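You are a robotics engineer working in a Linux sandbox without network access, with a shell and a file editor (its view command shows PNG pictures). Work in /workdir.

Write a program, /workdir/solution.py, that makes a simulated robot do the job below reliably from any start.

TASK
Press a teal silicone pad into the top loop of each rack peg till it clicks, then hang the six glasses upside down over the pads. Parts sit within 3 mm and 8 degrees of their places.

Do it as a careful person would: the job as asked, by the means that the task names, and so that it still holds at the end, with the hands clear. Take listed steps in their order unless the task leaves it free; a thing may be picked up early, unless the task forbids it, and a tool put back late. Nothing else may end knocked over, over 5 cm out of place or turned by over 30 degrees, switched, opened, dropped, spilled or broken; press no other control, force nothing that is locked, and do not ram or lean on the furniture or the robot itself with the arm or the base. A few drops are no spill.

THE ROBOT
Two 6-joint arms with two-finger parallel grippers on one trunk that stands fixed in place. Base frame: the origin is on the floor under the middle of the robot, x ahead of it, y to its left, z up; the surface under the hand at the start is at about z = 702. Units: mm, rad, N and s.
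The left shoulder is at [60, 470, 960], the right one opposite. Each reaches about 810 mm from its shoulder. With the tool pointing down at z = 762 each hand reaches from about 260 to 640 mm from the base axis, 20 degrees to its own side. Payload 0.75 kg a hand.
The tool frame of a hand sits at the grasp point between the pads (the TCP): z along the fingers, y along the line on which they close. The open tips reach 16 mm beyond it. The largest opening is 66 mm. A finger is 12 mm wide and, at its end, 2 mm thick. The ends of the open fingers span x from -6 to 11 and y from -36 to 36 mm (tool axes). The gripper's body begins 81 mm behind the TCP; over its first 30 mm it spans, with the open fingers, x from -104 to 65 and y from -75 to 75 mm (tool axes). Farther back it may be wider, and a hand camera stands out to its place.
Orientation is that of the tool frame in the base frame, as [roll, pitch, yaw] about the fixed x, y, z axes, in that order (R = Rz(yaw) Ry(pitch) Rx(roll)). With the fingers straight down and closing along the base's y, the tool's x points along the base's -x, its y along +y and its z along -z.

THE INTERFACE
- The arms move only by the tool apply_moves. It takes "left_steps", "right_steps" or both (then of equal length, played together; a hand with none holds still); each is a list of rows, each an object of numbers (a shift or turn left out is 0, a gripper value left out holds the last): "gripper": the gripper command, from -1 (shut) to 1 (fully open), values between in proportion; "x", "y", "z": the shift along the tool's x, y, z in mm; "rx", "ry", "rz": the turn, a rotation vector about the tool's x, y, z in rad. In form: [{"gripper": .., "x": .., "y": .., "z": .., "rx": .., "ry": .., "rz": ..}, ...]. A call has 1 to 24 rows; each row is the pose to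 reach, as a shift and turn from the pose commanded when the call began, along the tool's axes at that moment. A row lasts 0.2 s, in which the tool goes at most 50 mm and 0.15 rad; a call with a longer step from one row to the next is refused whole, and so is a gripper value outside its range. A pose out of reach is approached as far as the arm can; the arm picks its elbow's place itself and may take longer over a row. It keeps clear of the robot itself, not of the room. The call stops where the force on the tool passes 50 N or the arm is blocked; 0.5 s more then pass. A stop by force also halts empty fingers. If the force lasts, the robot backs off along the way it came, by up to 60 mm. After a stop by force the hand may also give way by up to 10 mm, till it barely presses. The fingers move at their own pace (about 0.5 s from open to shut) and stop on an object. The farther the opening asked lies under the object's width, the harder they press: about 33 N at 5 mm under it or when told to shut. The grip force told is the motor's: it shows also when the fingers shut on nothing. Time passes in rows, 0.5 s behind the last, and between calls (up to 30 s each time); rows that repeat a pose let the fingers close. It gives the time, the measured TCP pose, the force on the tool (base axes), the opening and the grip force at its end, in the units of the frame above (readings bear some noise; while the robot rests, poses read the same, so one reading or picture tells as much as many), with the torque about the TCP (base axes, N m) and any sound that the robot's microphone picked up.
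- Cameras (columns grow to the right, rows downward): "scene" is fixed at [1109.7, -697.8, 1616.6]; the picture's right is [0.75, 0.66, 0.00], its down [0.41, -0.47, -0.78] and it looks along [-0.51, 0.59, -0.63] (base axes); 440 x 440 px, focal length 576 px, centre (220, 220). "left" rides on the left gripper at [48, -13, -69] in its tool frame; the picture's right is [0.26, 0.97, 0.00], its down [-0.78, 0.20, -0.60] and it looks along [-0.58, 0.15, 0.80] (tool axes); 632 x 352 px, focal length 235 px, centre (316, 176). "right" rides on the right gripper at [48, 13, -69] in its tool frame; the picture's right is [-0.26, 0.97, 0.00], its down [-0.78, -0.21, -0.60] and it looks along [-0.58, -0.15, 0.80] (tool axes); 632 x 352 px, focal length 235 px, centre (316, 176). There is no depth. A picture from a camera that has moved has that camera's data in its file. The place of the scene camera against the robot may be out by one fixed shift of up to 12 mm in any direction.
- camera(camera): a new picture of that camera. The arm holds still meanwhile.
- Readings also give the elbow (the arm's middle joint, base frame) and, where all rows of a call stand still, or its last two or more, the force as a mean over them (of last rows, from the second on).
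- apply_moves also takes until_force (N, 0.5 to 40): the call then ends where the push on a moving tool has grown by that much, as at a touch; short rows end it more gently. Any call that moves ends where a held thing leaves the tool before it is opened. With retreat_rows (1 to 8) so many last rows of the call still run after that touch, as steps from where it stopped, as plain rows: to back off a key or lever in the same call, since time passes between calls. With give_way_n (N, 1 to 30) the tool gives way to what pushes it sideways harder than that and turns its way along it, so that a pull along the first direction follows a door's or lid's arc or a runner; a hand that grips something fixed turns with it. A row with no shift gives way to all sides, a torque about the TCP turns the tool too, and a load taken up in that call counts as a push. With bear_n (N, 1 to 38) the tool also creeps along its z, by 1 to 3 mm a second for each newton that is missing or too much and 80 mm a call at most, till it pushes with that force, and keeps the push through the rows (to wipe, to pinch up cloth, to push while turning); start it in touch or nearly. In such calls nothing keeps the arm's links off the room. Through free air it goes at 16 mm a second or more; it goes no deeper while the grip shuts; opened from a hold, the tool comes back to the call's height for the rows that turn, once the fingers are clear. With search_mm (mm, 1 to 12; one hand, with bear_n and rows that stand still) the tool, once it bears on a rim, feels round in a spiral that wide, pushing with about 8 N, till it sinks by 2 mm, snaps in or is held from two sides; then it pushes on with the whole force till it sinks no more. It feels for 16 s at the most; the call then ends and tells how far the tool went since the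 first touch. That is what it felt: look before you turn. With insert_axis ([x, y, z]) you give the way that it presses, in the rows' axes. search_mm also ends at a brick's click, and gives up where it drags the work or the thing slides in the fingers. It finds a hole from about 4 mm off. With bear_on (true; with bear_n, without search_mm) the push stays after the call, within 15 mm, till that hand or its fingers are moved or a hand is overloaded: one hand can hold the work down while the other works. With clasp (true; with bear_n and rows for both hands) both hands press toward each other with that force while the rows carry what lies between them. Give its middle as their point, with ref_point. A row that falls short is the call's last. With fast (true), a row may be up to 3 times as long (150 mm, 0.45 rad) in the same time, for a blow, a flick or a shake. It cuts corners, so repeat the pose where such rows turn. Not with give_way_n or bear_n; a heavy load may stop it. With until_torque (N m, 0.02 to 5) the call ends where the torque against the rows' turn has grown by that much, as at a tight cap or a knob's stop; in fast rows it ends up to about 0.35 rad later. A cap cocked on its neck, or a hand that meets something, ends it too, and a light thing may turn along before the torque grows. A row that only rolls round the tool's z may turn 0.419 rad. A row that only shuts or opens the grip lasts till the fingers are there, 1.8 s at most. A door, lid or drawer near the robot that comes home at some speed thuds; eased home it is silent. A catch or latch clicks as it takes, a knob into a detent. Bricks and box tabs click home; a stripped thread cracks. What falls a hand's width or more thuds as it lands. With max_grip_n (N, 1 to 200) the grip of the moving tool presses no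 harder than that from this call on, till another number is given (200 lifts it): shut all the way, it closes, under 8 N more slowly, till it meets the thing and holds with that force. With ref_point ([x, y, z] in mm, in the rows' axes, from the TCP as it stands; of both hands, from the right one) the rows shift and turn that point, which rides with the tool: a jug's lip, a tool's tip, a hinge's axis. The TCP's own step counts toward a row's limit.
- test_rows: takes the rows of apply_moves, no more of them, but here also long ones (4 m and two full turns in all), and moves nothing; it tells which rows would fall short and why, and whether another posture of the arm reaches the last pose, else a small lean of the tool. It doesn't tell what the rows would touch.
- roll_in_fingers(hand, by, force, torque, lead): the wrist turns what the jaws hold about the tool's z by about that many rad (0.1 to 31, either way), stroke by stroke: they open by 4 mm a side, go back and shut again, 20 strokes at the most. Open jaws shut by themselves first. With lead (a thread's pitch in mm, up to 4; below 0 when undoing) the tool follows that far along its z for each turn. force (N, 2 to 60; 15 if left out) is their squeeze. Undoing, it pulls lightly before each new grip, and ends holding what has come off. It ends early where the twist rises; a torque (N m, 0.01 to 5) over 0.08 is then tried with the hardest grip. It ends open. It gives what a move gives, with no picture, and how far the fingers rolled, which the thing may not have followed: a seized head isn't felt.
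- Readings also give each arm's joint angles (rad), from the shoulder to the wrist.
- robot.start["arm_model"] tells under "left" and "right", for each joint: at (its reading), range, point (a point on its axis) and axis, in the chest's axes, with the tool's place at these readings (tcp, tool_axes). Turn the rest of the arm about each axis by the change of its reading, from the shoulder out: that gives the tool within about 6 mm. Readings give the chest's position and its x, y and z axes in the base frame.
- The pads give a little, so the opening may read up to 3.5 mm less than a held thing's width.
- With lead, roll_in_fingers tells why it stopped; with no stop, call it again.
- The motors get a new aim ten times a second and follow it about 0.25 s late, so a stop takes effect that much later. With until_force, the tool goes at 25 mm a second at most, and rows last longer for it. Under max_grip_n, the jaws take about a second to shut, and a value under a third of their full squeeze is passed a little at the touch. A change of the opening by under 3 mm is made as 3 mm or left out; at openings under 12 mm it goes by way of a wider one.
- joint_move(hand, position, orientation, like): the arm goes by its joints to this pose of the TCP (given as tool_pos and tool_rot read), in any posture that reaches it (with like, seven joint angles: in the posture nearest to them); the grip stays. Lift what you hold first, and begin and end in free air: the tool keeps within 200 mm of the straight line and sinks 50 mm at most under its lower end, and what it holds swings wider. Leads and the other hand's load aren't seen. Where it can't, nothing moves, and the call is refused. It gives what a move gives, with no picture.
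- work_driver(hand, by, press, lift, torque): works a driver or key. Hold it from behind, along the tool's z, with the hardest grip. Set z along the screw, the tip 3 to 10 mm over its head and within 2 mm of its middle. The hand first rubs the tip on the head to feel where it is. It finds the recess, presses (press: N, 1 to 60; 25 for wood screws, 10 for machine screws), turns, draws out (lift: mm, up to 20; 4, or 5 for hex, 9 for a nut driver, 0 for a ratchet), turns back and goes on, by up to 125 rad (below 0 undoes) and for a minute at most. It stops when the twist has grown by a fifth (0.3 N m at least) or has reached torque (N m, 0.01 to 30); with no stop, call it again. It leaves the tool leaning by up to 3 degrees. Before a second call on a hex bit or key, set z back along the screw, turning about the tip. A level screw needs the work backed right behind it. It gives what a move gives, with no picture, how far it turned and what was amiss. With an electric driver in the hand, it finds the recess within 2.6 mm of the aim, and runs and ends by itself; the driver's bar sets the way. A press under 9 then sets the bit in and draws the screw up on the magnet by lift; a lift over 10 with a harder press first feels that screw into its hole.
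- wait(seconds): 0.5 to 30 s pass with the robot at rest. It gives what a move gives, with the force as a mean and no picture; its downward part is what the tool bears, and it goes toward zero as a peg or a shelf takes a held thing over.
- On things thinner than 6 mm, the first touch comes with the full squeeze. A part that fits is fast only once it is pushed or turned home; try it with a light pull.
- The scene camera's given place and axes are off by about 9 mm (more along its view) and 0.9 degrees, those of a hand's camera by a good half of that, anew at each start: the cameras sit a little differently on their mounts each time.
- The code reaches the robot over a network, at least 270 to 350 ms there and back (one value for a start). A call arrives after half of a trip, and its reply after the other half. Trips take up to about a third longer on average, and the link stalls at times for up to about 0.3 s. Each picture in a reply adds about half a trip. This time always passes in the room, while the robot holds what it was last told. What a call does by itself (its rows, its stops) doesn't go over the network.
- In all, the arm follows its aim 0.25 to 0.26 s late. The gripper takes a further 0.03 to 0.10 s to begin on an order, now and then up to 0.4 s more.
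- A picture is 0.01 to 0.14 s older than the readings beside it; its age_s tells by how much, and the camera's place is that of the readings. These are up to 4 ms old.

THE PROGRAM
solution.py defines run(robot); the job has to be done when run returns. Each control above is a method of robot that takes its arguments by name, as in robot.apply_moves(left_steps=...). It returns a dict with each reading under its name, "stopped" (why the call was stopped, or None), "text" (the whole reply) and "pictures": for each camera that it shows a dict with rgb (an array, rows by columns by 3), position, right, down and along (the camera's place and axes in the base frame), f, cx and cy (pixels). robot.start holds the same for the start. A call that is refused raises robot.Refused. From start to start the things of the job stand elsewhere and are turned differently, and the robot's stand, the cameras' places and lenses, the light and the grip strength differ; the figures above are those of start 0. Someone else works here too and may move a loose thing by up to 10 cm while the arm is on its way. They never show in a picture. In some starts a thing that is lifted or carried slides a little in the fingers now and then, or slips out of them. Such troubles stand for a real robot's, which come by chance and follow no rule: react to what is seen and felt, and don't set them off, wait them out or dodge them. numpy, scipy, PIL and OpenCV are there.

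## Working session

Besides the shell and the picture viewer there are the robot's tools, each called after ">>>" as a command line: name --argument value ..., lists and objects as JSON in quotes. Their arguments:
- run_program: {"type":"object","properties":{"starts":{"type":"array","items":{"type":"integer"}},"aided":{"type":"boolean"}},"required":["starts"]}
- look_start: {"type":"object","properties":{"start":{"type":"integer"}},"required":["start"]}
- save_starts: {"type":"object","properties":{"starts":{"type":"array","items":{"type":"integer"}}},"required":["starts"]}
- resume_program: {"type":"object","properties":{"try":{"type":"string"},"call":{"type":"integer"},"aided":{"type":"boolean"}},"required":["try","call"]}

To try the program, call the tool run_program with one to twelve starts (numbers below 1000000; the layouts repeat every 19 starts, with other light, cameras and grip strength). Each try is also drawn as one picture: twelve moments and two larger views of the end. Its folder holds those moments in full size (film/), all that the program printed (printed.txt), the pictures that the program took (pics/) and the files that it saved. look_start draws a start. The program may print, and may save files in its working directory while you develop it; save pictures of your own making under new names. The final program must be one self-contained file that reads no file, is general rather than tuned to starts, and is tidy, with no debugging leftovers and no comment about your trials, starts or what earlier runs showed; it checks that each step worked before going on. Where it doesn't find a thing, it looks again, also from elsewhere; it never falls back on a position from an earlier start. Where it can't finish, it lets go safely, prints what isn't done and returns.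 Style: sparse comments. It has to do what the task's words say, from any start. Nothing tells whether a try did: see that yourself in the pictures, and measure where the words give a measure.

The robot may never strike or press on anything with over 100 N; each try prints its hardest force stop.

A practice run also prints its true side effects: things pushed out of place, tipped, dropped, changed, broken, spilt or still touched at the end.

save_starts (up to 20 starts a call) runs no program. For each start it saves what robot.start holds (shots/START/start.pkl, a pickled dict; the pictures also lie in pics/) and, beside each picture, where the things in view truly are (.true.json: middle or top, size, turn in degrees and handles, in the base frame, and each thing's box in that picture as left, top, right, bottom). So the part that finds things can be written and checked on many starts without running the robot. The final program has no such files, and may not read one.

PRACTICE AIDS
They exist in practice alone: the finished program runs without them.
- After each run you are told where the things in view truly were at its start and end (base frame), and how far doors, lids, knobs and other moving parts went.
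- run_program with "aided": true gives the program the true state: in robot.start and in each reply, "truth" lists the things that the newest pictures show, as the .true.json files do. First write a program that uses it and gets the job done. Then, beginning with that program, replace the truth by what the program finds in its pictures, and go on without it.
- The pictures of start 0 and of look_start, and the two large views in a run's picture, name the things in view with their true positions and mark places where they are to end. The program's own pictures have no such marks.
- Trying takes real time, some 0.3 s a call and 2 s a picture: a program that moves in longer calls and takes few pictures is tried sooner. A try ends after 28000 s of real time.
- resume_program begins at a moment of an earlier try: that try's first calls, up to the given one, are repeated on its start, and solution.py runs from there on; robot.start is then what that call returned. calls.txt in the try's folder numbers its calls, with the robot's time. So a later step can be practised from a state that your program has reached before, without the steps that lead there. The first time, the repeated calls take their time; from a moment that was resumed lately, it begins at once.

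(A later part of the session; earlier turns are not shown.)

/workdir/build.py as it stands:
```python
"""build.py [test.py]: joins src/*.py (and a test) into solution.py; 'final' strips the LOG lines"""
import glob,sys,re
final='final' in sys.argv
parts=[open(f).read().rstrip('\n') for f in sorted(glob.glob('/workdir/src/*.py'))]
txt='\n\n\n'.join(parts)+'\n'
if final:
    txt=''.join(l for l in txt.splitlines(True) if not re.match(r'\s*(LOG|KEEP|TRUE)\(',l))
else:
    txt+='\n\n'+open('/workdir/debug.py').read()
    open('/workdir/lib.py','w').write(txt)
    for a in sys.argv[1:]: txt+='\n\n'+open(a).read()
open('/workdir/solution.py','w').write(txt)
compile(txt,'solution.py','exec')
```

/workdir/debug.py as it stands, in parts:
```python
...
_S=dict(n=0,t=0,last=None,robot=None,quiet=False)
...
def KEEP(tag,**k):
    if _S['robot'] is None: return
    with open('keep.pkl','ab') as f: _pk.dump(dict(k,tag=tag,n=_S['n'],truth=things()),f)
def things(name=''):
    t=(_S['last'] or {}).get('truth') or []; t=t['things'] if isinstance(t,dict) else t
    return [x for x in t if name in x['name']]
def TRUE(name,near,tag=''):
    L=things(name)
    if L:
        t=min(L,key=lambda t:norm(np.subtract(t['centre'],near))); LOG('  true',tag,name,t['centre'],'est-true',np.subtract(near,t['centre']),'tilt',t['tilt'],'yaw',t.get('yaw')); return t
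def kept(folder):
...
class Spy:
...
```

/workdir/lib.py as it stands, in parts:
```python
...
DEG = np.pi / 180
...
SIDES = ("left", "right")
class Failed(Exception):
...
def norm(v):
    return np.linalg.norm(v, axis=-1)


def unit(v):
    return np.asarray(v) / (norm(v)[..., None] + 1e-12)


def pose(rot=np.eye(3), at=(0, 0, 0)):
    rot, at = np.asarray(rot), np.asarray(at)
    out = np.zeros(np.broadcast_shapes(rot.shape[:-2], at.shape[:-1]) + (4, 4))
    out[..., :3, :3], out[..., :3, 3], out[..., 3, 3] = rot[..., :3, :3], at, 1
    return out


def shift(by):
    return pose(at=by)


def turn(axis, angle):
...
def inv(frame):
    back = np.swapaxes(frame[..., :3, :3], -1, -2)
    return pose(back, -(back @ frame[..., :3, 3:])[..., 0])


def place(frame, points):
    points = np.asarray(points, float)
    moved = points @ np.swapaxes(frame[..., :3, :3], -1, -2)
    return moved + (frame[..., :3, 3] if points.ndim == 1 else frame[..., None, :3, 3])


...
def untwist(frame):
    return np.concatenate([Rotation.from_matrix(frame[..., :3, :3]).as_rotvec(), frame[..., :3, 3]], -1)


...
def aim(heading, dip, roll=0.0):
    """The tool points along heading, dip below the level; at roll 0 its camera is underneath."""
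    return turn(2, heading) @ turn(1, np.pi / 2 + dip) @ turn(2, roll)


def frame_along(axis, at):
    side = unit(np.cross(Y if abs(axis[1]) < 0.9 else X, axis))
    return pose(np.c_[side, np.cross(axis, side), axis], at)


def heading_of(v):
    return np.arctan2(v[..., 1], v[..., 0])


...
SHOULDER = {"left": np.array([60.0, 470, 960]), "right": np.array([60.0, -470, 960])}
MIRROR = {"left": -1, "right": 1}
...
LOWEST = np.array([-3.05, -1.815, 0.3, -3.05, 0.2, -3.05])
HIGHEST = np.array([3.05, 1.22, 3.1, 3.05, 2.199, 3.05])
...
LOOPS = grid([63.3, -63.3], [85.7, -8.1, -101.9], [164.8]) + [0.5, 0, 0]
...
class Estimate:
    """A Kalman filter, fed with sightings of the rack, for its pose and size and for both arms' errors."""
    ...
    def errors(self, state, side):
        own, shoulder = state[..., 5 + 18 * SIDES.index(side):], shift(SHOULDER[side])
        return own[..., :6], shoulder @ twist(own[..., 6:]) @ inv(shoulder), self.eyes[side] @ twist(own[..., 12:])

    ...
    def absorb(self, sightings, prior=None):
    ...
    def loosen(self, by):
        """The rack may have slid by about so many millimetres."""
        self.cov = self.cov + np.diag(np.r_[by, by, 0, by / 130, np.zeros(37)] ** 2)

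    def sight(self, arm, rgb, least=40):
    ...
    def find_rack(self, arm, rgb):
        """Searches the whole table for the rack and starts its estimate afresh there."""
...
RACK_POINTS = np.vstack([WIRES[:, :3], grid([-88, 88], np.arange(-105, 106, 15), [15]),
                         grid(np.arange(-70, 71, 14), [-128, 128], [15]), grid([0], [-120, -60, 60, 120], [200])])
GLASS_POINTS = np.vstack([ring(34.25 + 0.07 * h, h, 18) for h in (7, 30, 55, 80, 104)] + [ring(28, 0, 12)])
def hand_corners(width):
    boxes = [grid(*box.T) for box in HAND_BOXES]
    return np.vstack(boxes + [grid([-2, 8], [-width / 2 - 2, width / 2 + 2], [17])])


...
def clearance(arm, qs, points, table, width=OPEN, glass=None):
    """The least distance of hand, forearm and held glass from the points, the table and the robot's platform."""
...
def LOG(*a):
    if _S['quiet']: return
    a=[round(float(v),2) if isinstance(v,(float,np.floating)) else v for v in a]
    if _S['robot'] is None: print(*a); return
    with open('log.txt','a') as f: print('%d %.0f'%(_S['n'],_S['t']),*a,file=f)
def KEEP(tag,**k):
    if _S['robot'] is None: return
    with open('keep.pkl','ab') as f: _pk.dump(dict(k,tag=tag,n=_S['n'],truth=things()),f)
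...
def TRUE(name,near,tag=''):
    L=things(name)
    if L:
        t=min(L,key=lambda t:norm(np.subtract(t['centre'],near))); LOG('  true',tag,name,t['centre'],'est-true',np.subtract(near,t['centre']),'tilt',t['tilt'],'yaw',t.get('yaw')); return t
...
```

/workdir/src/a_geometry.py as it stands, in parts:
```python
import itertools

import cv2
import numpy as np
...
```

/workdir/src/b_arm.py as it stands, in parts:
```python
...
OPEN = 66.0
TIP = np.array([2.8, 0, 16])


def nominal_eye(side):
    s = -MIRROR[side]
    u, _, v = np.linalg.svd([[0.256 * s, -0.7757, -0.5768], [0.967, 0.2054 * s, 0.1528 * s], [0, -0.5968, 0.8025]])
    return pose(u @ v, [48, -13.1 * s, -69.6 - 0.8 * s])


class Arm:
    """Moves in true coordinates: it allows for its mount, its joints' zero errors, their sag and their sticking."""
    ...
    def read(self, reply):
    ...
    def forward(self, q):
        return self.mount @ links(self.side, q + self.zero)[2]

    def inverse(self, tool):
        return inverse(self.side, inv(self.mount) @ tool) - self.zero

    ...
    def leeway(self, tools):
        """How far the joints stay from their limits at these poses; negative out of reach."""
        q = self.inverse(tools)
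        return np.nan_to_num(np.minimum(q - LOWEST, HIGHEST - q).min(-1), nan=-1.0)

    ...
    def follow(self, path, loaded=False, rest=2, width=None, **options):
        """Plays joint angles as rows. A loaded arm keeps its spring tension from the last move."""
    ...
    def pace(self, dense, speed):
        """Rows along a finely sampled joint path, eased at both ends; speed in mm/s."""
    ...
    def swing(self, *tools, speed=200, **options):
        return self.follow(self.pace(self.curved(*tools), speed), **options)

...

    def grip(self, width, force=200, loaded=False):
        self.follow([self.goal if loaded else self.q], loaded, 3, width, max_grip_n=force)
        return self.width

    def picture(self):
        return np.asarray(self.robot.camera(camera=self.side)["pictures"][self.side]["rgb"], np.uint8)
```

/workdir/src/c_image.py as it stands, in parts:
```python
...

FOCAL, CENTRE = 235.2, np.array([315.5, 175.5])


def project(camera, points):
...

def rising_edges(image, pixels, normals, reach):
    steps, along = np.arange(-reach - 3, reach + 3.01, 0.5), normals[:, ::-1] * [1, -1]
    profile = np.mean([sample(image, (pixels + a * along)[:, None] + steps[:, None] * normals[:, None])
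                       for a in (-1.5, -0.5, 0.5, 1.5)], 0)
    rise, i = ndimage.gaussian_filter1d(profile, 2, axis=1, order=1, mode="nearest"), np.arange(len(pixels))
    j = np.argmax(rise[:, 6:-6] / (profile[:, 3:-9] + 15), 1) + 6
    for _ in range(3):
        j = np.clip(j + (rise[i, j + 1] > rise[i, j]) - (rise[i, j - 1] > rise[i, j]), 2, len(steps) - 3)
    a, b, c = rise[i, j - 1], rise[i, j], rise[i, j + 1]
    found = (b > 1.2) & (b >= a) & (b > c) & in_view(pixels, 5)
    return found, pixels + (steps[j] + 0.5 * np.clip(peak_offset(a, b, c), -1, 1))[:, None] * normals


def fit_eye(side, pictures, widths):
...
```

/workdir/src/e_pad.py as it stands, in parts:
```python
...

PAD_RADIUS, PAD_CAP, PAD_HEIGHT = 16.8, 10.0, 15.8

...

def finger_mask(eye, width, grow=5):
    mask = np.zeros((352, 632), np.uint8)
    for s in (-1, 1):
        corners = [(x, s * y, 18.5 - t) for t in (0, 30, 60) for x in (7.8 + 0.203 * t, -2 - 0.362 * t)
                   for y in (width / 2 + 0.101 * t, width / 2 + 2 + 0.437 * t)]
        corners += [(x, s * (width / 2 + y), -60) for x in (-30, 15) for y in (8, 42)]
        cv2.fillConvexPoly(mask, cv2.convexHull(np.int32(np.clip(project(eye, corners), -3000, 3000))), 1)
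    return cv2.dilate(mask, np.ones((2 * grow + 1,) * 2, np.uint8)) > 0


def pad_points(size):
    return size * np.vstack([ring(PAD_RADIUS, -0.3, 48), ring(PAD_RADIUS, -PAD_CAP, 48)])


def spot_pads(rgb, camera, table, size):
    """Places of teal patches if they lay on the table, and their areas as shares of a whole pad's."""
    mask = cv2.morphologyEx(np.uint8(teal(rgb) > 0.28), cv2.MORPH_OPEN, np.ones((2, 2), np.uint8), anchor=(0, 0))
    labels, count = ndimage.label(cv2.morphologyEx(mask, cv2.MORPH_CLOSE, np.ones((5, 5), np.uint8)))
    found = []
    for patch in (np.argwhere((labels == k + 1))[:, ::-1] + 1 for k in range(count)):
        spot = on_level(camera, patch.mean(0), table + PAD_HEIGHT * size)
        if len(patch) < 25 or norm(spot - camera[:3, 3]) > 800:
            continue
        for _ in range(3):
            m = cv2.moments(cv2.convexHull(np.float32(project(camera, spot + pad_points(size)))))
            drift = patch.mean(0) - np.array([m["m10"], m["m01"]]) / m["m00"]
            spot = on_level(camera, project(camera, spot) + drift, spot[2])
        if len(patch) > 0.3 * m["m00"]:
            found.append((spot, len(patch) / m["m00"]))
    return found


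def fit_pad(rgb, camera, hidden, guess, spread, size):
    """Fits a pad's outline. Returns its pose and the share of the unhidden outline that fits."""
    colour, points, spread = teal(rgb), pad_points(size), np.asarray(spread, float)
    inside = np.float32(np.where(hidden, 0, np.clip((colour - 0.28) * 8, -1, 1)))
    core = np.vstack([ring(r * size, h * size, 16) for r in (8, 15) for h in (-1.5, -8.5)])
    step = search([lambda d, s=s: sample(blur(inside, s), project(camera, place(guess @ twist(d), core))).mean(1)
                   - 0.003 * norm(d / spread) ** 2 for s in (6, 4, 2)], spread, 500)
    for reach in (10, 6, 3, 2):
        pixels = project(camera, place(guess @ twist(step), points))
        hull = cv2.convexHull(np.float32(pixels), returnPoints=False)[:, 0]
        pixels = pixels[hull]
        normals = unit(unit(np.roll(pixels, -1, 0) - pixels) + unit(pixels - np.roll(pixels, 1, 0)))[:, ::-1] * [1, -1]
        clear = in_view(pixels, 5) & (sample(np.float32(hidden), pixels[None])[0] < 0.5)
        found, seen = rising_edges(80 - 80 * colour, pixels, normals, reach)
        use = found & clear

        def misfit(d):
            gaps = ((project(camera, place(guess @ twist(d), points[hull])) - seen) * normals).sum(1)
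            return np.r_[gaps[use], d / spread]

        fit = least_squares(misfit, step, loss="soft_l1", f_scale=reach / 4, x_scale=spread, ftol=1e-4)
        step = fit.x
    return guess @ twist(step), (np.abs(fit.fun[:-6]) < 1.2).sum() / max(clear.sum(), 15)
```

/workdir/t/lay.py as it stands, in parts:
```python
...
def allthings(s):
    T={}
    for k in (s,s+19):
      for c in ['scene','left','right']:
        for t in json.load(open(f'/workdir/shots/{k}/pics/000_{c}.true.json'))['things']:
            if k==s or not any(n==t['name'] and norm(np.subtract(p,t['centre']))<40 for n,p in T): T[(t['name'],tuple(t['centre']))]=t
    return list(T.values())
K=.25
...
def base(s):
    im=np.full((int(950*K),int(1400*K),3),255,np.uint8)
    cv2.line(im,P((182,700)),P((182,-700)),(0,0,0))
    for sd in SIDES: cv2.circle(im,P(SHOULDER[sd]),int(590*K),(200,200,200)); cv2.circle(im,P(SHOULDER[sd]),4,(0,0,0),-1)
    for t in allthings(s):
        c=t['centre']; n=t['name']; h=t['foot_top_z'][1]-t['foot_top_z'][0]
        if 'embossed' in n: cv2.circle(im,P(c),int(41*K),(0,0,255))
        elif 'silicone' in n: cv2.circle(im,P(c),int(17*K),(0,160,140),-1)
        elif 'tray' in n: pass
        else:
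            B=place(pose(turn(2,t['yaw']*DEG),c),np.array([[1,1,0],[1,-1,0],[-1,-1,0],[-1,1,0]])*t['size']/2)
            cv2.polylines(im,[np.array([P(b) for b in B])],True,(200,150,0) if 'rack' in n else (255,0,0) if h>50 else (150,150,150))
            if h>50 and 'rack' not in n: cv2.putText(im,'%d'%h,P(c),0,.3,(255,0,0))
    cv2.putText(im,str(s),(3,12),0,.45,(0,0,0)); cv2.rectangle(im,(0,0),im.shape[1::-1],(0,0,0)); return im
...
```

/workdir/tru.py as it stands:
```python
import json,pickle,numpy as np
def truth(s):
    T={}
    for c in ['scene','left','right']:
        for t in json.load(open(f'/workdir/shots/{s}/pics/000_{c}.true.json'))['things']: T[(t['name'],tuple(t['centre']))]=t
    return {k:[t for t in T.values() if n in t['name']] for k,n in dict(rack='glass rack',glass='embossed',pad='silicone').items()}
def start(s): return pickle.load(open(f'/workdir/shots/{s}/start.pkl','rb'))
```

View /workdir/tmp/a.png

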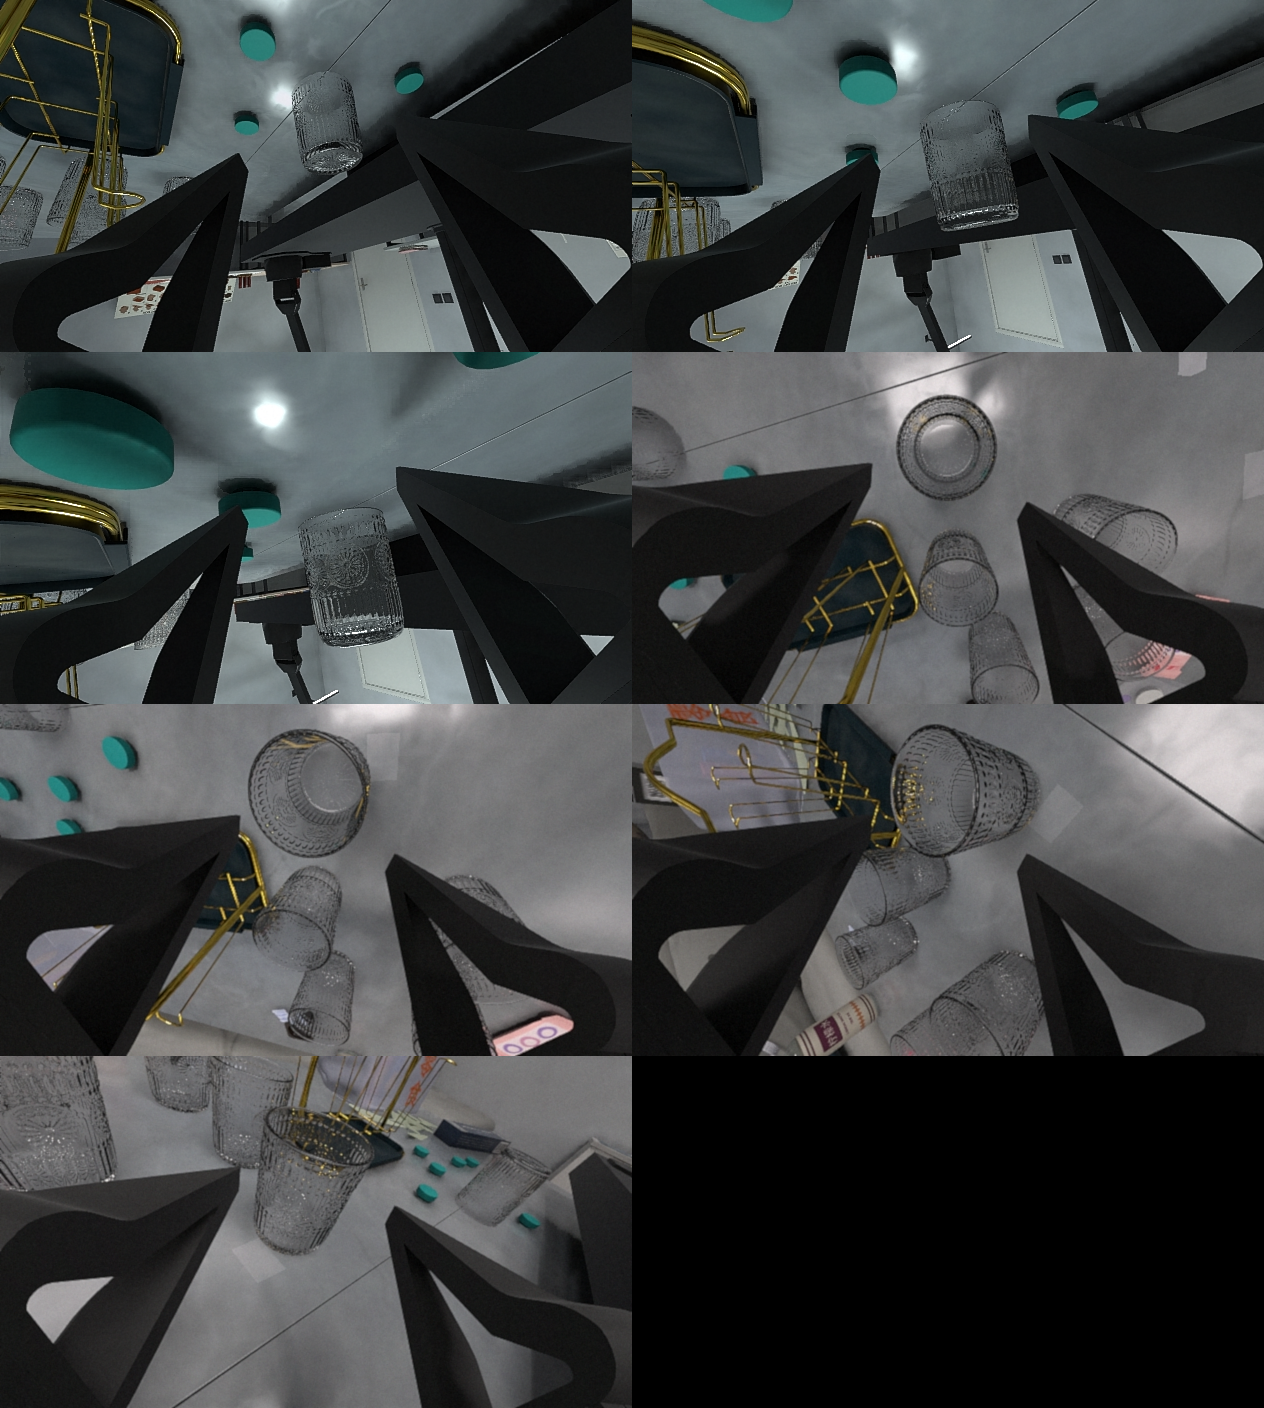

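```bash
cd /workdir && sed -i "s/h=t\['foot_top_z'\]\[1\]-t\['foot_top_z'\]\[0\]/h=np.ptp(t.get('foot_top_z',[0,t['size'][2]]))/; s/turn(2,t\['yaw'\]/turn(2,t.get('yaw',0)/" t/lay.py && python t/lay.py && echo ok
```

```text
Traceback (most recent call last):
  File "/workdir/t/lay.py", line 28, in <module>
    mont([base(s) for s in range(19)],4)
          ~~~~^^^
  File "/workdir/t/lay.py", line 17, in base
    c=t['centre']; n=t['name']; h=np.ptp(t.get('foot_top_z',[0,t['size'][2]]))
                                                               ~^^^^^^^^
KeyError: 'size'
```

```bash
cd /workdir && sed -i "s/    return list(T.values())/    return [t for t in T.values() if 'size' in t]/" t/lay.py && python t/lay.py && echo ok
```

```text
ok
```

View /workdir/tmp/a.png

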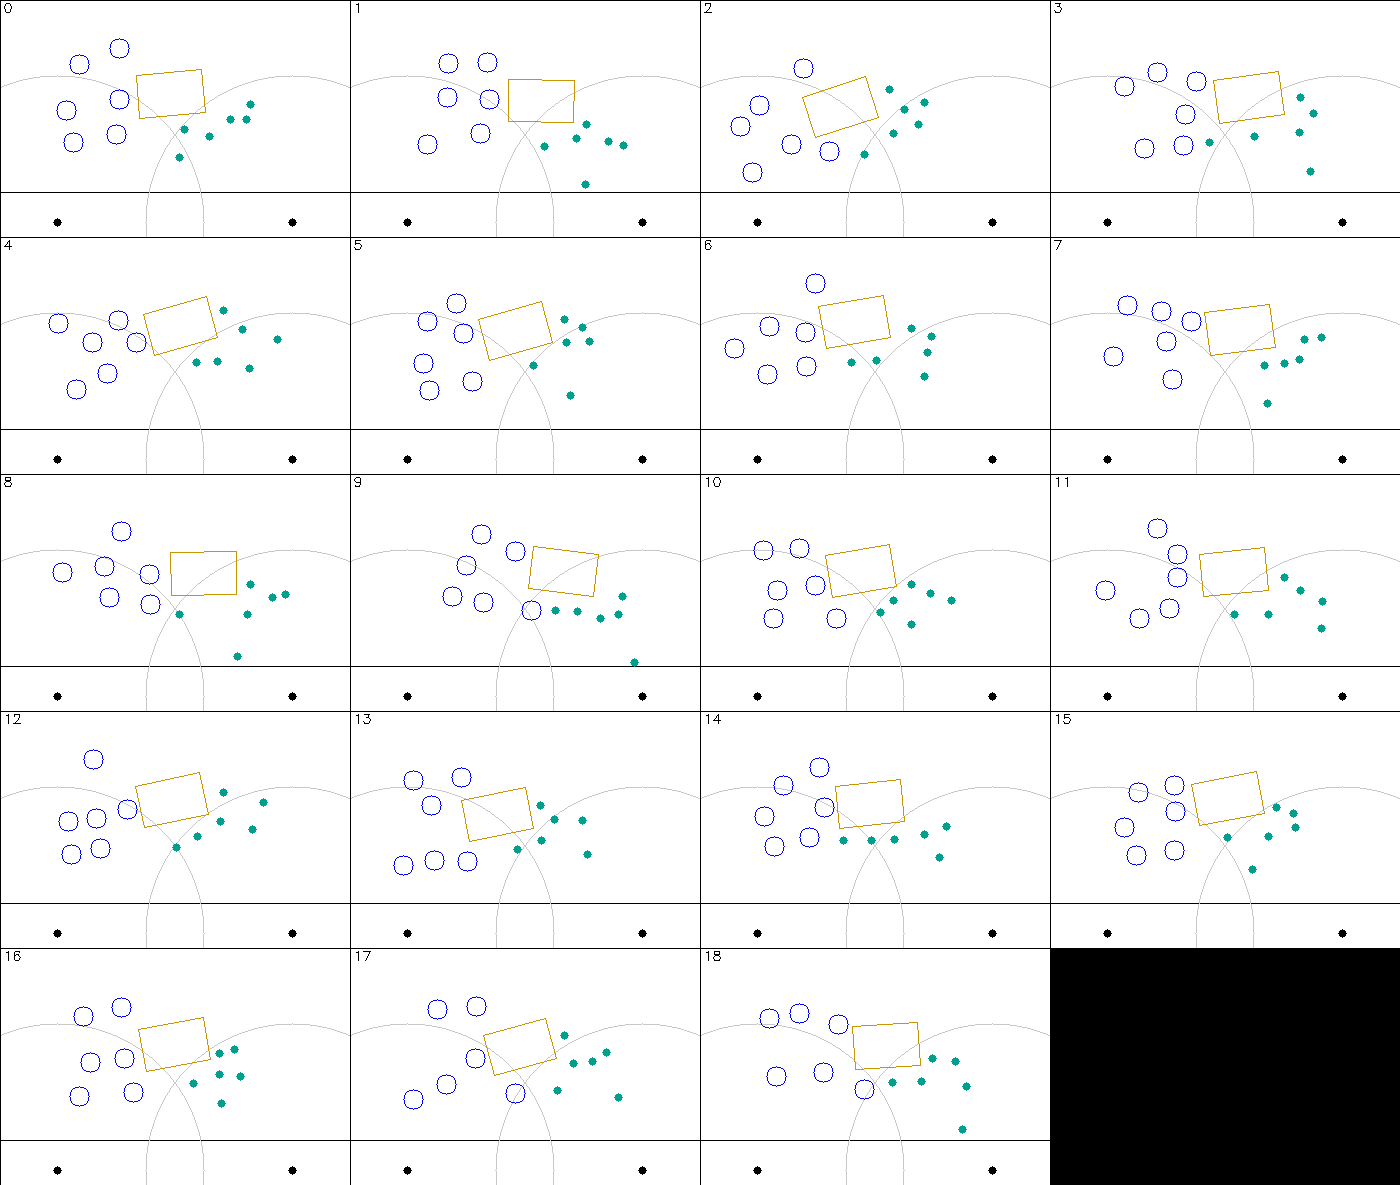

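```bash
cd /workdir && python - <<'E'
import json,collections
from tru import *
names=collections.Counter()
for s in range(39):
    t=truth(s)
    for k in ('pad','glass'):
        if any(x['tilt'] for x in t[k]) or len(t[k])!=6: print(s,k,[x['tilt'] for x in t[k]])
    for x in json.load(open(f'shots/{s}/pics/000_scene.true.json'))['things']: names[x['name'],tuple(x.keys())]+=1
print(names)
print([(truth(s)['rack'][0]['size'][0],truth(s)['glass'][0]['size'][::2],truth(s)['pad'][0]['size'][0]) for s in range(0,39,2)])
E
cat runs/025_start1/log.txt | head -40; sed -n 1,12p runs/025_start1/calls.txt
```

```text
Counter({('embossed glass', ('name', 'centre', 'size', 'yaw', 'tilt', 'foot_top_z', 'box')): 234, ('silicone pad', ('name', 'centre', 'size', 'yaw', 'tilt', 'foot_top_z', 'box')): 234, ('glass rack', ('name', 'centre', 'size', 'yaw', 'tilt', 'foot_top_z', 'handles', 'box')): 39, ('drip tray', ('name', 'centre', 'size', 'yaw', 'tilt', 'foot_top_z', 'box')): 33, ('folded paper', ('name', 'centre', 'corners', 'top_z', 'own_corners', 'lies_open', 'box')): 24, ('tea box flap', ('name', 'centre', 'moves', 'axis', 'pivot', 'now', 'shut_open', 'box')): 2})
[(262.0, [83.0, 104.0], 34.0), (262.0, [83.0, 104.0], 34.0), (262.0, [83.0, 104.0], 34.0), (262.0, [83.0, 104.0], 34.0), (262.0, [83.0, 104.0], 34.0), (262.0, [83.0, 104.0], 34.0), (262.0, [83.0, 104.0], 34.0), (261.0, [83.0, 104.0], 34.0), (262.0, [83.0, 104.0], 34.0), (262.0, [83.0, 104.0], 34.0), (262.0, [83.0, 104.0], 34.0), (262.0, [83.0, 104.0], 34.0), (262.0, [83.0, 104.0], 34.0), (262.0, [83.0, 104.0], 34.0), (262.0, [83.0, 104.0], 34.0), (262.0, [83.0, 104.0], 34.0), (257.0, [81.0, 102.0], 33.0), (262.0, [83.0, 104.0], 34.0), (254.0, [80.0, 101.0], 33.0), (262.0, [83.0, 104.0], 34.0)]
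12 92 eye left [-2.19  7.79 -0.04 -0.72 -1.45  0.01] 0.98
20 105 eye right [ 4.28 -0.15 -3.17 -1.23 -1.28 -0.81] 0.9
23 112 find [193, 192, 139, 138]
23 112 sight right 193 [ 2.19 -0.66 -1.19] [10.49  2.94 17.42] 1.63
25 116 sight right 198 [-0.46  0.23 -0.09] [-2.02 -1.6  -1.6 ] 2.61
27 120 sight right 167 [ 0.21 -0.04  0.16] [-0.16  1.85  0.85] 1.9
30 128 sight right 158 [-0.22 -0.26 -0.13] [ 0.56 -0.5  -1.07] 2.13
33 136 sight right 187 [-0.15  0.05  0.07] [-0.04 -0.7  -0.09] 0.53
36 146 sight right 217 [-0.12 -0.13  0.24] [ 0.65 -0.26  1.52] 2.71
40 160 sight right 176 [ 0.04  0.09 -0.12] [-0.64  0.83 -0.07] 1.17
44 173 sight right 168 [ 0.09 -0.08 -0.06] [ 0.53  0.09 -0.05] 0.43
46 178 sight right 189 [0.43 0.22 0.31] [-1.16  2.85 -0.04] 11.47
49 185 sight left 170 [-1.34 -0.35 -2.24] [-8.29 -3.66 -3.35] 1.12
51 188 sight left 153 [ 0.32 -0.22 -0.1 ] [ 1.86  1.89 -0.4 ] 3.94
53 194 sight left 140 [-0.35 -0.1  -0.17] [ 1.3  -0.28 -0.47] 2.47
56 202 sight left 176 [ 0.14 -0.06 -0.04] [-0.29 -0.14  0.3 ] 0.49
59 212 sight left 182 [-0.01  0.08  0.05] [-0.98  1.04  1.57] 2.45
63 226 sight left 147 [ 0.1  -0.08  0.07] [0.81 0.59 0.6 ] 1.18
67 239 sight left 137 [ 0.15 -0.34  0.18] [1.5  1.28 0.31] 4.23
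70 247 sight left 178 [-0.17 -0.08 -0.17] [ 0.58 -0.72  0.48] 1.74
71 251 zero [ 0.33 -0.27  0.29  1.13 -1.86  0.57 -0.01  0.33] [-0.25 -0.34  0.23] [ 0.02 -0.12 -0.13] [0.33 0.34 0.18]
71 251 zero [-0.69  0.35 -0.17 -0.52  2.13 -1.67  0.14  0.12] [ 0.25  0.35 -0.53] [-0.03  0.06  0.06] [-0.12  0.13 -0.14]
71 251 rack [544.59 -71.96 712.49] -1.99 99.63
71 251   true  glass rack [546.0, -65.0, 826.0] est-true [-1.41 -6.96  0.56] tilt 0 yaw -91.0
71 251 [ 288.91 -166.53  764.49] 180
72 254     settle [-0.85  0.18 -0.39]
73 255     settle [1.53 0.25 1.23]
74 257     settle [-0.3  -0.01 -1.07]
75 258     settle [-0.39 -0.08  1.16]
76 260     settle [ 0.62  0.28 -0.94]
77 261     settle [-0.63 -1.    0.25]
78 262     settle [1.26 0.88 0.26]
80 265     settle [-0.04 -0.98 -0.67]
81 266     settle [-0.88 -0.04 -0.12]
82 268     settle [ 1.88  0.98 -0.25]
83 269     settle [ 0.   -1.27 -0.17]
84 271     settle [ 0.08  0.76 -0.06]
85 272     settle [-0.6  -0.42 -0.13]
86 274     settle [-0.71 -0.22 -0.13]
88 276     settle [ 0.16 -0.02  0.3 ]
1 1.9 s apply_moves
2 3.9 s apply_moves
3 4.2 s camera
4 6.5 s apply_moves
5 6.8 s camera
6 8.8 s apply_moves
7 9.2 s camera
8 11.8 s apply_moves
9 12.1 s camera
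10 15.8 s apply_moves
11 16.1 s camera
12 16.6 s camera
```

```bash
cd /workdir && python - <<'E'
import re
p='src/b_arm.py'; s=open(p).read()
s=s.replace('''TIP = np.array([2.8, 0, 16])
''','''TIP = np.array([2.8, 0, 16])
STIFFNESS = np.array([43, 265, 227, 78, 37, 10.4]) * 1e3
''')
s=s.replace('''    def grip(self, width, force=200, loaded=False):
        self.follow([self.goal if loaded else self.q], loaded, 3, width, max_grip_n=force)
        return self.width
''','''    def push(self, tool, force):
        """Winds up the soft joints so that the fingertips, held at this pose, press with this force."""
        q = self.inverse(tool)
        rates = (place(self.forward(q + 1e-4 * np.eye(6)), TIP) - place(tool, TIP)) / 1e-4
        return self.follow(self.pace(np.linspace(self.goal, q + rates @ force / STIFFNESS, 8), 20), True)

    def grip(self, width, force=200, loaded=False):
        self.follow([self.goal if loaded else self.q], loaded, 3, width, max_grip_n=force)
        return self.width

    def release(self, loaded=False):
        """An order that widens the grip only a little is left out, so it may have to follow a tighter one."""
        if self.grip(OPEN, loaded=loaded) < OPEN - 0.7:
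            self.grip(self.width - 8, loaded=loaded)
            self.grip(OPEN, loaded=loaded)
''')
open(p,'w').write(s)
p='build.py'; s=open(p).read()
s=s.replace("(LOG|KEEP|TRUE)","(LOG|KEEP|TRUE|SAVE)")
open(p,'w').write(s)
E
cat > src/h_cell.py <<'E'
# ---- The work cell: what stands where, and how the arms get about in it

SPINS = np.arange(-180, 180, 5) * DEG


def view_poses(arm, eye, target):
    """Tool poses with the camera at eye and the target in the part of the picture that the fingers leave free."""
    return frame_along(unit(np.subtract(target, eye)), eye) @ turn(2, SPINS) @ turn(0, -0.34) @ inv(arm.eye)


def rest_pose(arm):
    s = MIRROR[arm.side]
    return pose(aim(s * 20 * DEG, 80 * DEG), (330, -s * 380, 1080))


class Cell:
    def __init__(self, robot):
        self.arms = {side: Arm(robot, side) for side in SIDES}
        self.left, self.right = self.arms.values()
        self.estimate = Estimate(self.arms)
        self.pads, self.glasses = [], []
        self.padded, self.hung = set(), set()

    rack = property(lambda self: self.estimate.rack)
    table = property(lambda self: self.estimate.table)
    size = property(lambda self: self.estimate.size)

    def seat(self, peg):
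        """The middle of a seated pad's top, in the rack's frame."""
        return self.size * (LOOPS[peg] + SEATED * Z)

    def hanging(self, peg):
        return shift(self.seat(peg) + self.size * GLASS_BASE * Z) @ turn(0, np.pi)

    def obstacles(self, arm, rack=None):
        pad, glass = pad_points(self.size)[:48:6], self.size * GLASS_POINTS
        fixed = [self.size * RACK_POINTS] + [self.seat(peg) + pad for peg in self.padded]
        fixed += [place(self.hanging(peg), glass) for peg in self.hung]
        other = self.left if arm is self.right else self.right
        return np.vstack([place(self.rack if rack is None else rack, np.vstack(fixed)),
                          place(other.tool, hand_corners(other.width))]
                         + [spot + pad for spot in self.pads] + [spot + glass for spot in self.glasses])

    def room(self, arm, tools, width=OPEN, glass=None, points=None):
        """The clearance at each of these poses; minus infinity out of reach."""
        room, reached = np.full(len(tools), -np.inf), arm.leeway(tools) > 0.03
        if reached.any():
            points = self.obstacles(arm) if points is None else points
            room[reached] = clearance(arm, arm.inverse(tools[reached]), points, self.table, width, glass)
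        return room

    def choose(self, arm, tools, room, cost=0, least=3, plenty=25):
        """The index of the pose that is clear, easy on the joints and near the arm's posture, or None."""
        turning = np.nan_to_num(np.abs(arm.inverse(tools) - arm.q)[:, 3:].sum(1))
        merit = np.minimum(room, plenty) + 60 * np.minimum(arm.leeway(tools), 0.35) - 1.5 * turning - cost
        return int(np.argmax(np.where(room >= least, merit, -np.inf))) if room.max() >= least else None

    def travel(self, arm, tool, glass=None, speed=200, points=None, width=None):
        """Goes to a pose, over a detour where the direct way isn't clear."""
        goal, random = arm.inverse(tool), np.random.default_rng(1)
        points = self.obstacles(arm) if points is None else points
        if np.isnan(goal).any():
            raise Failed(f"the {arm.side} arm can't reach")
        for stray in np.linspace(0, 0.9, 200) ** 1.3:
            vias = arm.q + np.outer(np.sort(random.beta(0.4, 0.4, 2)), goal - arm.q)
            vias += stray * random.normal([0, -1, 0, 0, 0.3, 0], [0.4, 0.5, 0.5, 0.4, 0.5, 0.4], (2, 6))
            stops = [arm.q, *np.clip(vias, LOWEST, HIGHEST), goal]
            path = np.vstack([np.linspace(a, b, 16) for a, b in zip(stops, stops[1:])])
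            room = clearance(arm, path, points, self.table, max(arm.width, width or 0), glass)
            tips = place(arm.forward(path), TIP)
            wanted = np.minimum(room[0] + 0.2 * norm(tips - tips[0]), room[-1] + 0.2 * norm(tips - tips[-1]))
            if (room > np.minimum(wanted - 3, 30)).all():
                LOG('   detour', stray) if stray else 0
                return arm.follow(arm.pace(path, speed), width=width)
        raise Failed(f"the {arm.side} arm finds no clear way")

    def view(self, arm, eye, target, roll=None):
        """A picture of the target from this place, or None where the hand can't go."""
        tools = view_poses(arm, eye, target)
        q = np.nan_to_num(arm.inverse(tools))
        cost = 5 * np.abs(q[:, 3]) + (0 if roll is None else 20 * np.abs(q[:, 5] - roll))
        best = self.choose(arm, tools, self.room(arm, tools), cost, least=20)
        if best is None:
            return None
        self.travel(arm, tools[best], width=OPEN)
        return arm.picture()

    def sight_rack(self, arm, rgb, slid=3.0):
        """Updates the estimate. Returns the rack's pose as this very picture has it, or None."""
        self.estimate.loosen(slid)
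        sighting = self.estimate.sight(arm, rgb)
        if sighting is None:
            return None
        self.estimate.absorb([sighting])
        return arm.camera @ inv(pose(sighting[2], self.size * sighting[2][:3, 3]))

    def fit_camera(self, arm):
        best = 0
        for x, y in ((330, 330), (400, 470), (300, 200)):
            spot = np.array([x, -MIRROR[arm.side] * y, 1000])
            arm.swing(pose(aim(heading_of(spot - SHOULDER[arm.side]), 115 * DEG), spot))
            widths, pictures = zip(*[(arm.grip(width), arm.picture()) for width in (26, 46, OPEN)])
            eye, quality = fit_eye(arm.side, pictures, widths)
            LOG('eye', arm.side, untwist(inv(nominal_eye(arm.side)) @ eye) * [1000, 1000, 1000, 1, 1, 1], quality)
            if quality > best:
                best, arm.eye, self.estimate.eyes[arm.side] = quality, eye, eye
            if best > 0.7:
                break
        arm.swing(rest_pose(arm))

    def calibrate(self):
        """Looks at the rack from many postures, which fixes its pose and the arms' errors. Returns the views."""
        estimate, sightings, views = self.estimate, [], []
        for arm in self.arms.values():
            self.fit_camera(arm)
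        for eye in ((330, -130, 1130), (400, -250, 1150), (300, 0, 1100)):
            rgb = self.view(self.right, eye, (540, 0, 780), roll=0)
            if rgb is not None and estimate.find_rack(self.right, rgb):
                break
        else:
            raise Failed("the rack wasn't found")
        prior = estimate.mean.copy(), estimate.cov + np.diag(np.r_[100, 100, 0, 1, np.zeros(37)] ** 2)
        for arm in (self.right, self.left):
            for bearing, away, up, roll in ((0, 260, 400, 0), (-35, 230, 330, 0), (-10, 260, 290, 0),
                                            (0, 130, 400, 1.5), (40, 260, 400, 1.5), (-30, 200, 400, 2.8),
                                            (30, 230, 370, -1.5), (0, 150, 400, -2.8)):
                middle = self.rack[:3, 3]
                way = heading_of(SHOULDER[arm.side] - middle) + MIRROR[arm.side] * bearing * DEG
                rgb = self.view(arm, middle + [away * np.cos(way), away * np.sin(way), up], middle + 100 * Z, roll)
                sighting = None if rgb is None else estimate.sight(arm, rgb)
                if sighting:
                    sightings.append(sighting)
                    views.append((arm, arm.q, rgb))
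                    estimate.absorb(sightings, prior)
            self.travel(arm, rest_pose(arm))
            if sum(view[0] is arm for view in views) < 3:
                raise Failed(f"the {arm.side} camera doesn't make out the rack")
        LOG('rack', estimate.mean[:3], estimate.mean[3] / DEG, self.size * 100, 'zero', estimate.mean[5:11] / DEG, estimate.mean[23:29] / DEG)
        return [View(rgb, arm.forward(q) @ arm.eye, finger_mask(arm.eye, OPEN)) for arm, q, rgb in views]
E
sed -i 's/^PAD_RADIUS, PAD_CAP, PAD_HEIGHT = 16.8, 10.0, 15.8/PAD_RADIUS, PAD_CAP, PAD_HEIGHT, SEATED = 16.8, 10.0, 15.8, 11.6/' src/e_pad.py
grep -n "camera\b" src/c_image.py | head -3
```

```text
6:def project(camera, points):
7:    local = place(inv(camera), points)
11:def rays(camera, pixels):
```

```bash
cd /workdir && python - <<'E'
p='src/a_geometry.py'; s=open(p).read()
s=s.replace("import itertools\n","import itertools\nfrom collections import namedtuple\n"); open(p,'w').write(s)
p='src/b_arm.py'; s=open(p).read()
s=s.replace('''    def picture(self):
        return np.asarray(self.robot.camera(camera=self.side)["pictures"][self.side]["rgb"], np.uint8)''','''    def look(self):
        rgb = np.asarray(self.robot.camera(camera=self.side)["pictures"][self.side]["rgb"], np.uint8)
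        return View(rgb, self.camera, finger_mask(self.eye, self.width))''')
open(p,'w').write(s)
p='src/e_pad.py'; s=open(p).read()
i=s.index('def finger_mask'); j=s.index('def pad_points'); fm=s[i:j]; s=s[:i]+s[j:]
s=s.replace('''def spot_pads(rgb, camera, table, size):
    """Places of teal patches if they lay on the table, and their areas as shares of a whole pad's."""
''','''def spot_pads(view, table, size):
    """Places of teal patches if they lay on the table, and their areas as shares of a whole pad's."""
    rgb, camera, _ = view
''').replace('''def fit_pad(rgb, camera, hidden, guess, spread, size):
    """Fits a pad's outline. Returns its pose and the share of the unhidden outline that fits."""
''','''def fit_pad(view, guess, spread, size):
    """Fits a pad's outline. Returns its pose and the share of the unhidden outline that fits."""
    rgb, camera, hidden = view
''')
open(p,'w').write(s)
p='src/c_image.py'; s=open(p).read()
s=s.replace('''FOCAL, CENTRE = 235.2, np.array([315.5, 175.5])
''','''FOCAL, CENTRE = 235.2, np.array([315.5, 175.5])
View = namedtuple("View", "rgb camera hidden")
''').replace("def rising_edges",fm+"def rising_edges")
open(p,'w').write(s)
p='src/h_cell.py'; s=open(p).read()
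s=s.replace("return arm.picture()","return arm.look()").replace("(arm.grip(width), arm.picture())","(arm.grip(width), arm.look().rgb)")
s=s.replace("def sight_rack(self, arm, rgb, slid=3.0)","def sight_rack(self, arm, view, slid=3.0)").replace("self.estimate.sight(arm, rgb)","self.estimate.sight(arm, view.rgb)")
s=s.replace('''            rgb = self.view(self.right, eye, (540, 0, 780), roll=0)
            if rgb is not None and estimate.find_rack(self.right, rgb):''','''            view = self.view(self.right, eye, (540, 0, 780), roll=0)
            if view and estimate.find_rack(self.right, view.rgb):''')
s=s.replace('''                rgb = self.view(arm, middle''','''                view = self.view(arm, middle''').replace("None if rgb is None else estimate.sight(arm, rgb)","view and estimate.sight(arm, view.rgb)").replace("views.append((arm, arm.q, rgb))","views.append((arm, arm.q, view))")
s=s.replace("sum(view[0] is arm for view in views) < 3","sum(sighting[0] == arm.side for sighting in sightings) < 3")
s=s.replace("[View(rgb, arm.forward(q) @ arm.eye, finger_mask(arm.eye, OPEN)) for arm, q, rgb in views]","[view._replace(camera=arm.forward(q) @ arm.eye) for arm, q, view in views]")
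open(p,'w').write(s)
p='debug.py'; s=open(p).read()
s=s.replace("def things(","""def SAVE(cell,tag=''):
    robots={s:a.robot for s,a in cell.arms.items()}
    for a in cell.arms.values(): a.robot=None
    n=_S['n']; _pk.dump(dict(vars(cell),arms={s:vars(a) for s,a in cell.arms.items()},left=0,right=0,estimate={k:v for k,v in vars(cell.estimate).items() if k!='arms'},_W=_S.get('W')),open('state_%d.pkl'%n,'wb')); LOG('SAVED',n,tag)
    for s,a in cell.arms.items(): a.robot=robots[s]
def LOAD(robot,folder,n,cls=None):
    d=_pk.load(open('/workdir/runs/%s/state_%d.pkl'%(folder,n),'rb')); _S['n']=n; robot.start=robot.wait(seconds=.5); cell=(cls or Cell)(robot)
    for s,a in cell.arms.items(): vars(a).update(d['arms'][s],robot=robot); a.read(robot.start)
    vars(cell.estimate).update(d['estimate']); _S['W']=d['_W']
    vars(cell).update({k:v for k,v in d.items() if k not in ('arms','left','right','estimate','_W')}); return cell
def gauge(cell):
    t=things('glass rack')[0]; _S['W']=cell.rack@inv(pose(turn(2,(t['yaw']+90)*DEG),(*t['centre'][:2],t['foot_top_z'][0]))); LOG('gauge',_S['W'][:3,3],heading_of(_S['W'][:3,0])/DEG,'size',t['size'][0]/2.62)
def things(""").replace("truth=things())","truth=things(),W=_S.get('W'))").replace("_pk.dump(dict(k,tag","_pk.dump(dict({a:tuple(b) if isinstance(b,View) else b for a,b in k.items()},tag")
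s=s.replace("t=min(L,key=lambda t:norm(np.subtract(t['centre'],near))); LOG('  true',tag,name,t['centre'],'est-true',np.subtract(near,t['centre']),","W=_S.get('W',np.eye(4)); t=min(L,key=lambda t:norm(place(W,t['centre'])-near)); LOG('  true',tag,name,t['centre'],'est-true',near-place(W,t['centre']),")
open(p,'w').write(s)
E
cat > t/e2.py <<'E'
def run(robot):
    robot=Spy(robot); cell=Cell(robot); views=cell.calibrate(); robot.camera(camera='scene'); gauge(cell); KEEP('all',table=cell.table,size=cell.size,rack=cell.rack)
    for v in views: KEEP('cal',view=v)
    for arm,eyes in ((cell.left,(((380,480),(400,480)),((560,440),(640,440)),((540,250),(650,220)),((380,260),(400,250)),((360,60),(390,20)))),(cell.right,(((330,-80),(330,-40)),((480,-250),(550,-200)),((330,-350),(330,-350))))):
        for e,t in eyes:
            v=cell.view(arm,np.r_[e,cell.table+350],np.r_[t,cell.table+50])
            if v: KEEP('survey',view=v,side=arm.side)
            else: LOG('noview',e)
        cell.travel(arm,rest_pose(arm))
    SAVE(cell)
E
cat >> src/f_glass.py <<'E'
GLASS_BASE = 12.0
E
python build.py t/e2.py
```

```text
(no output)
```

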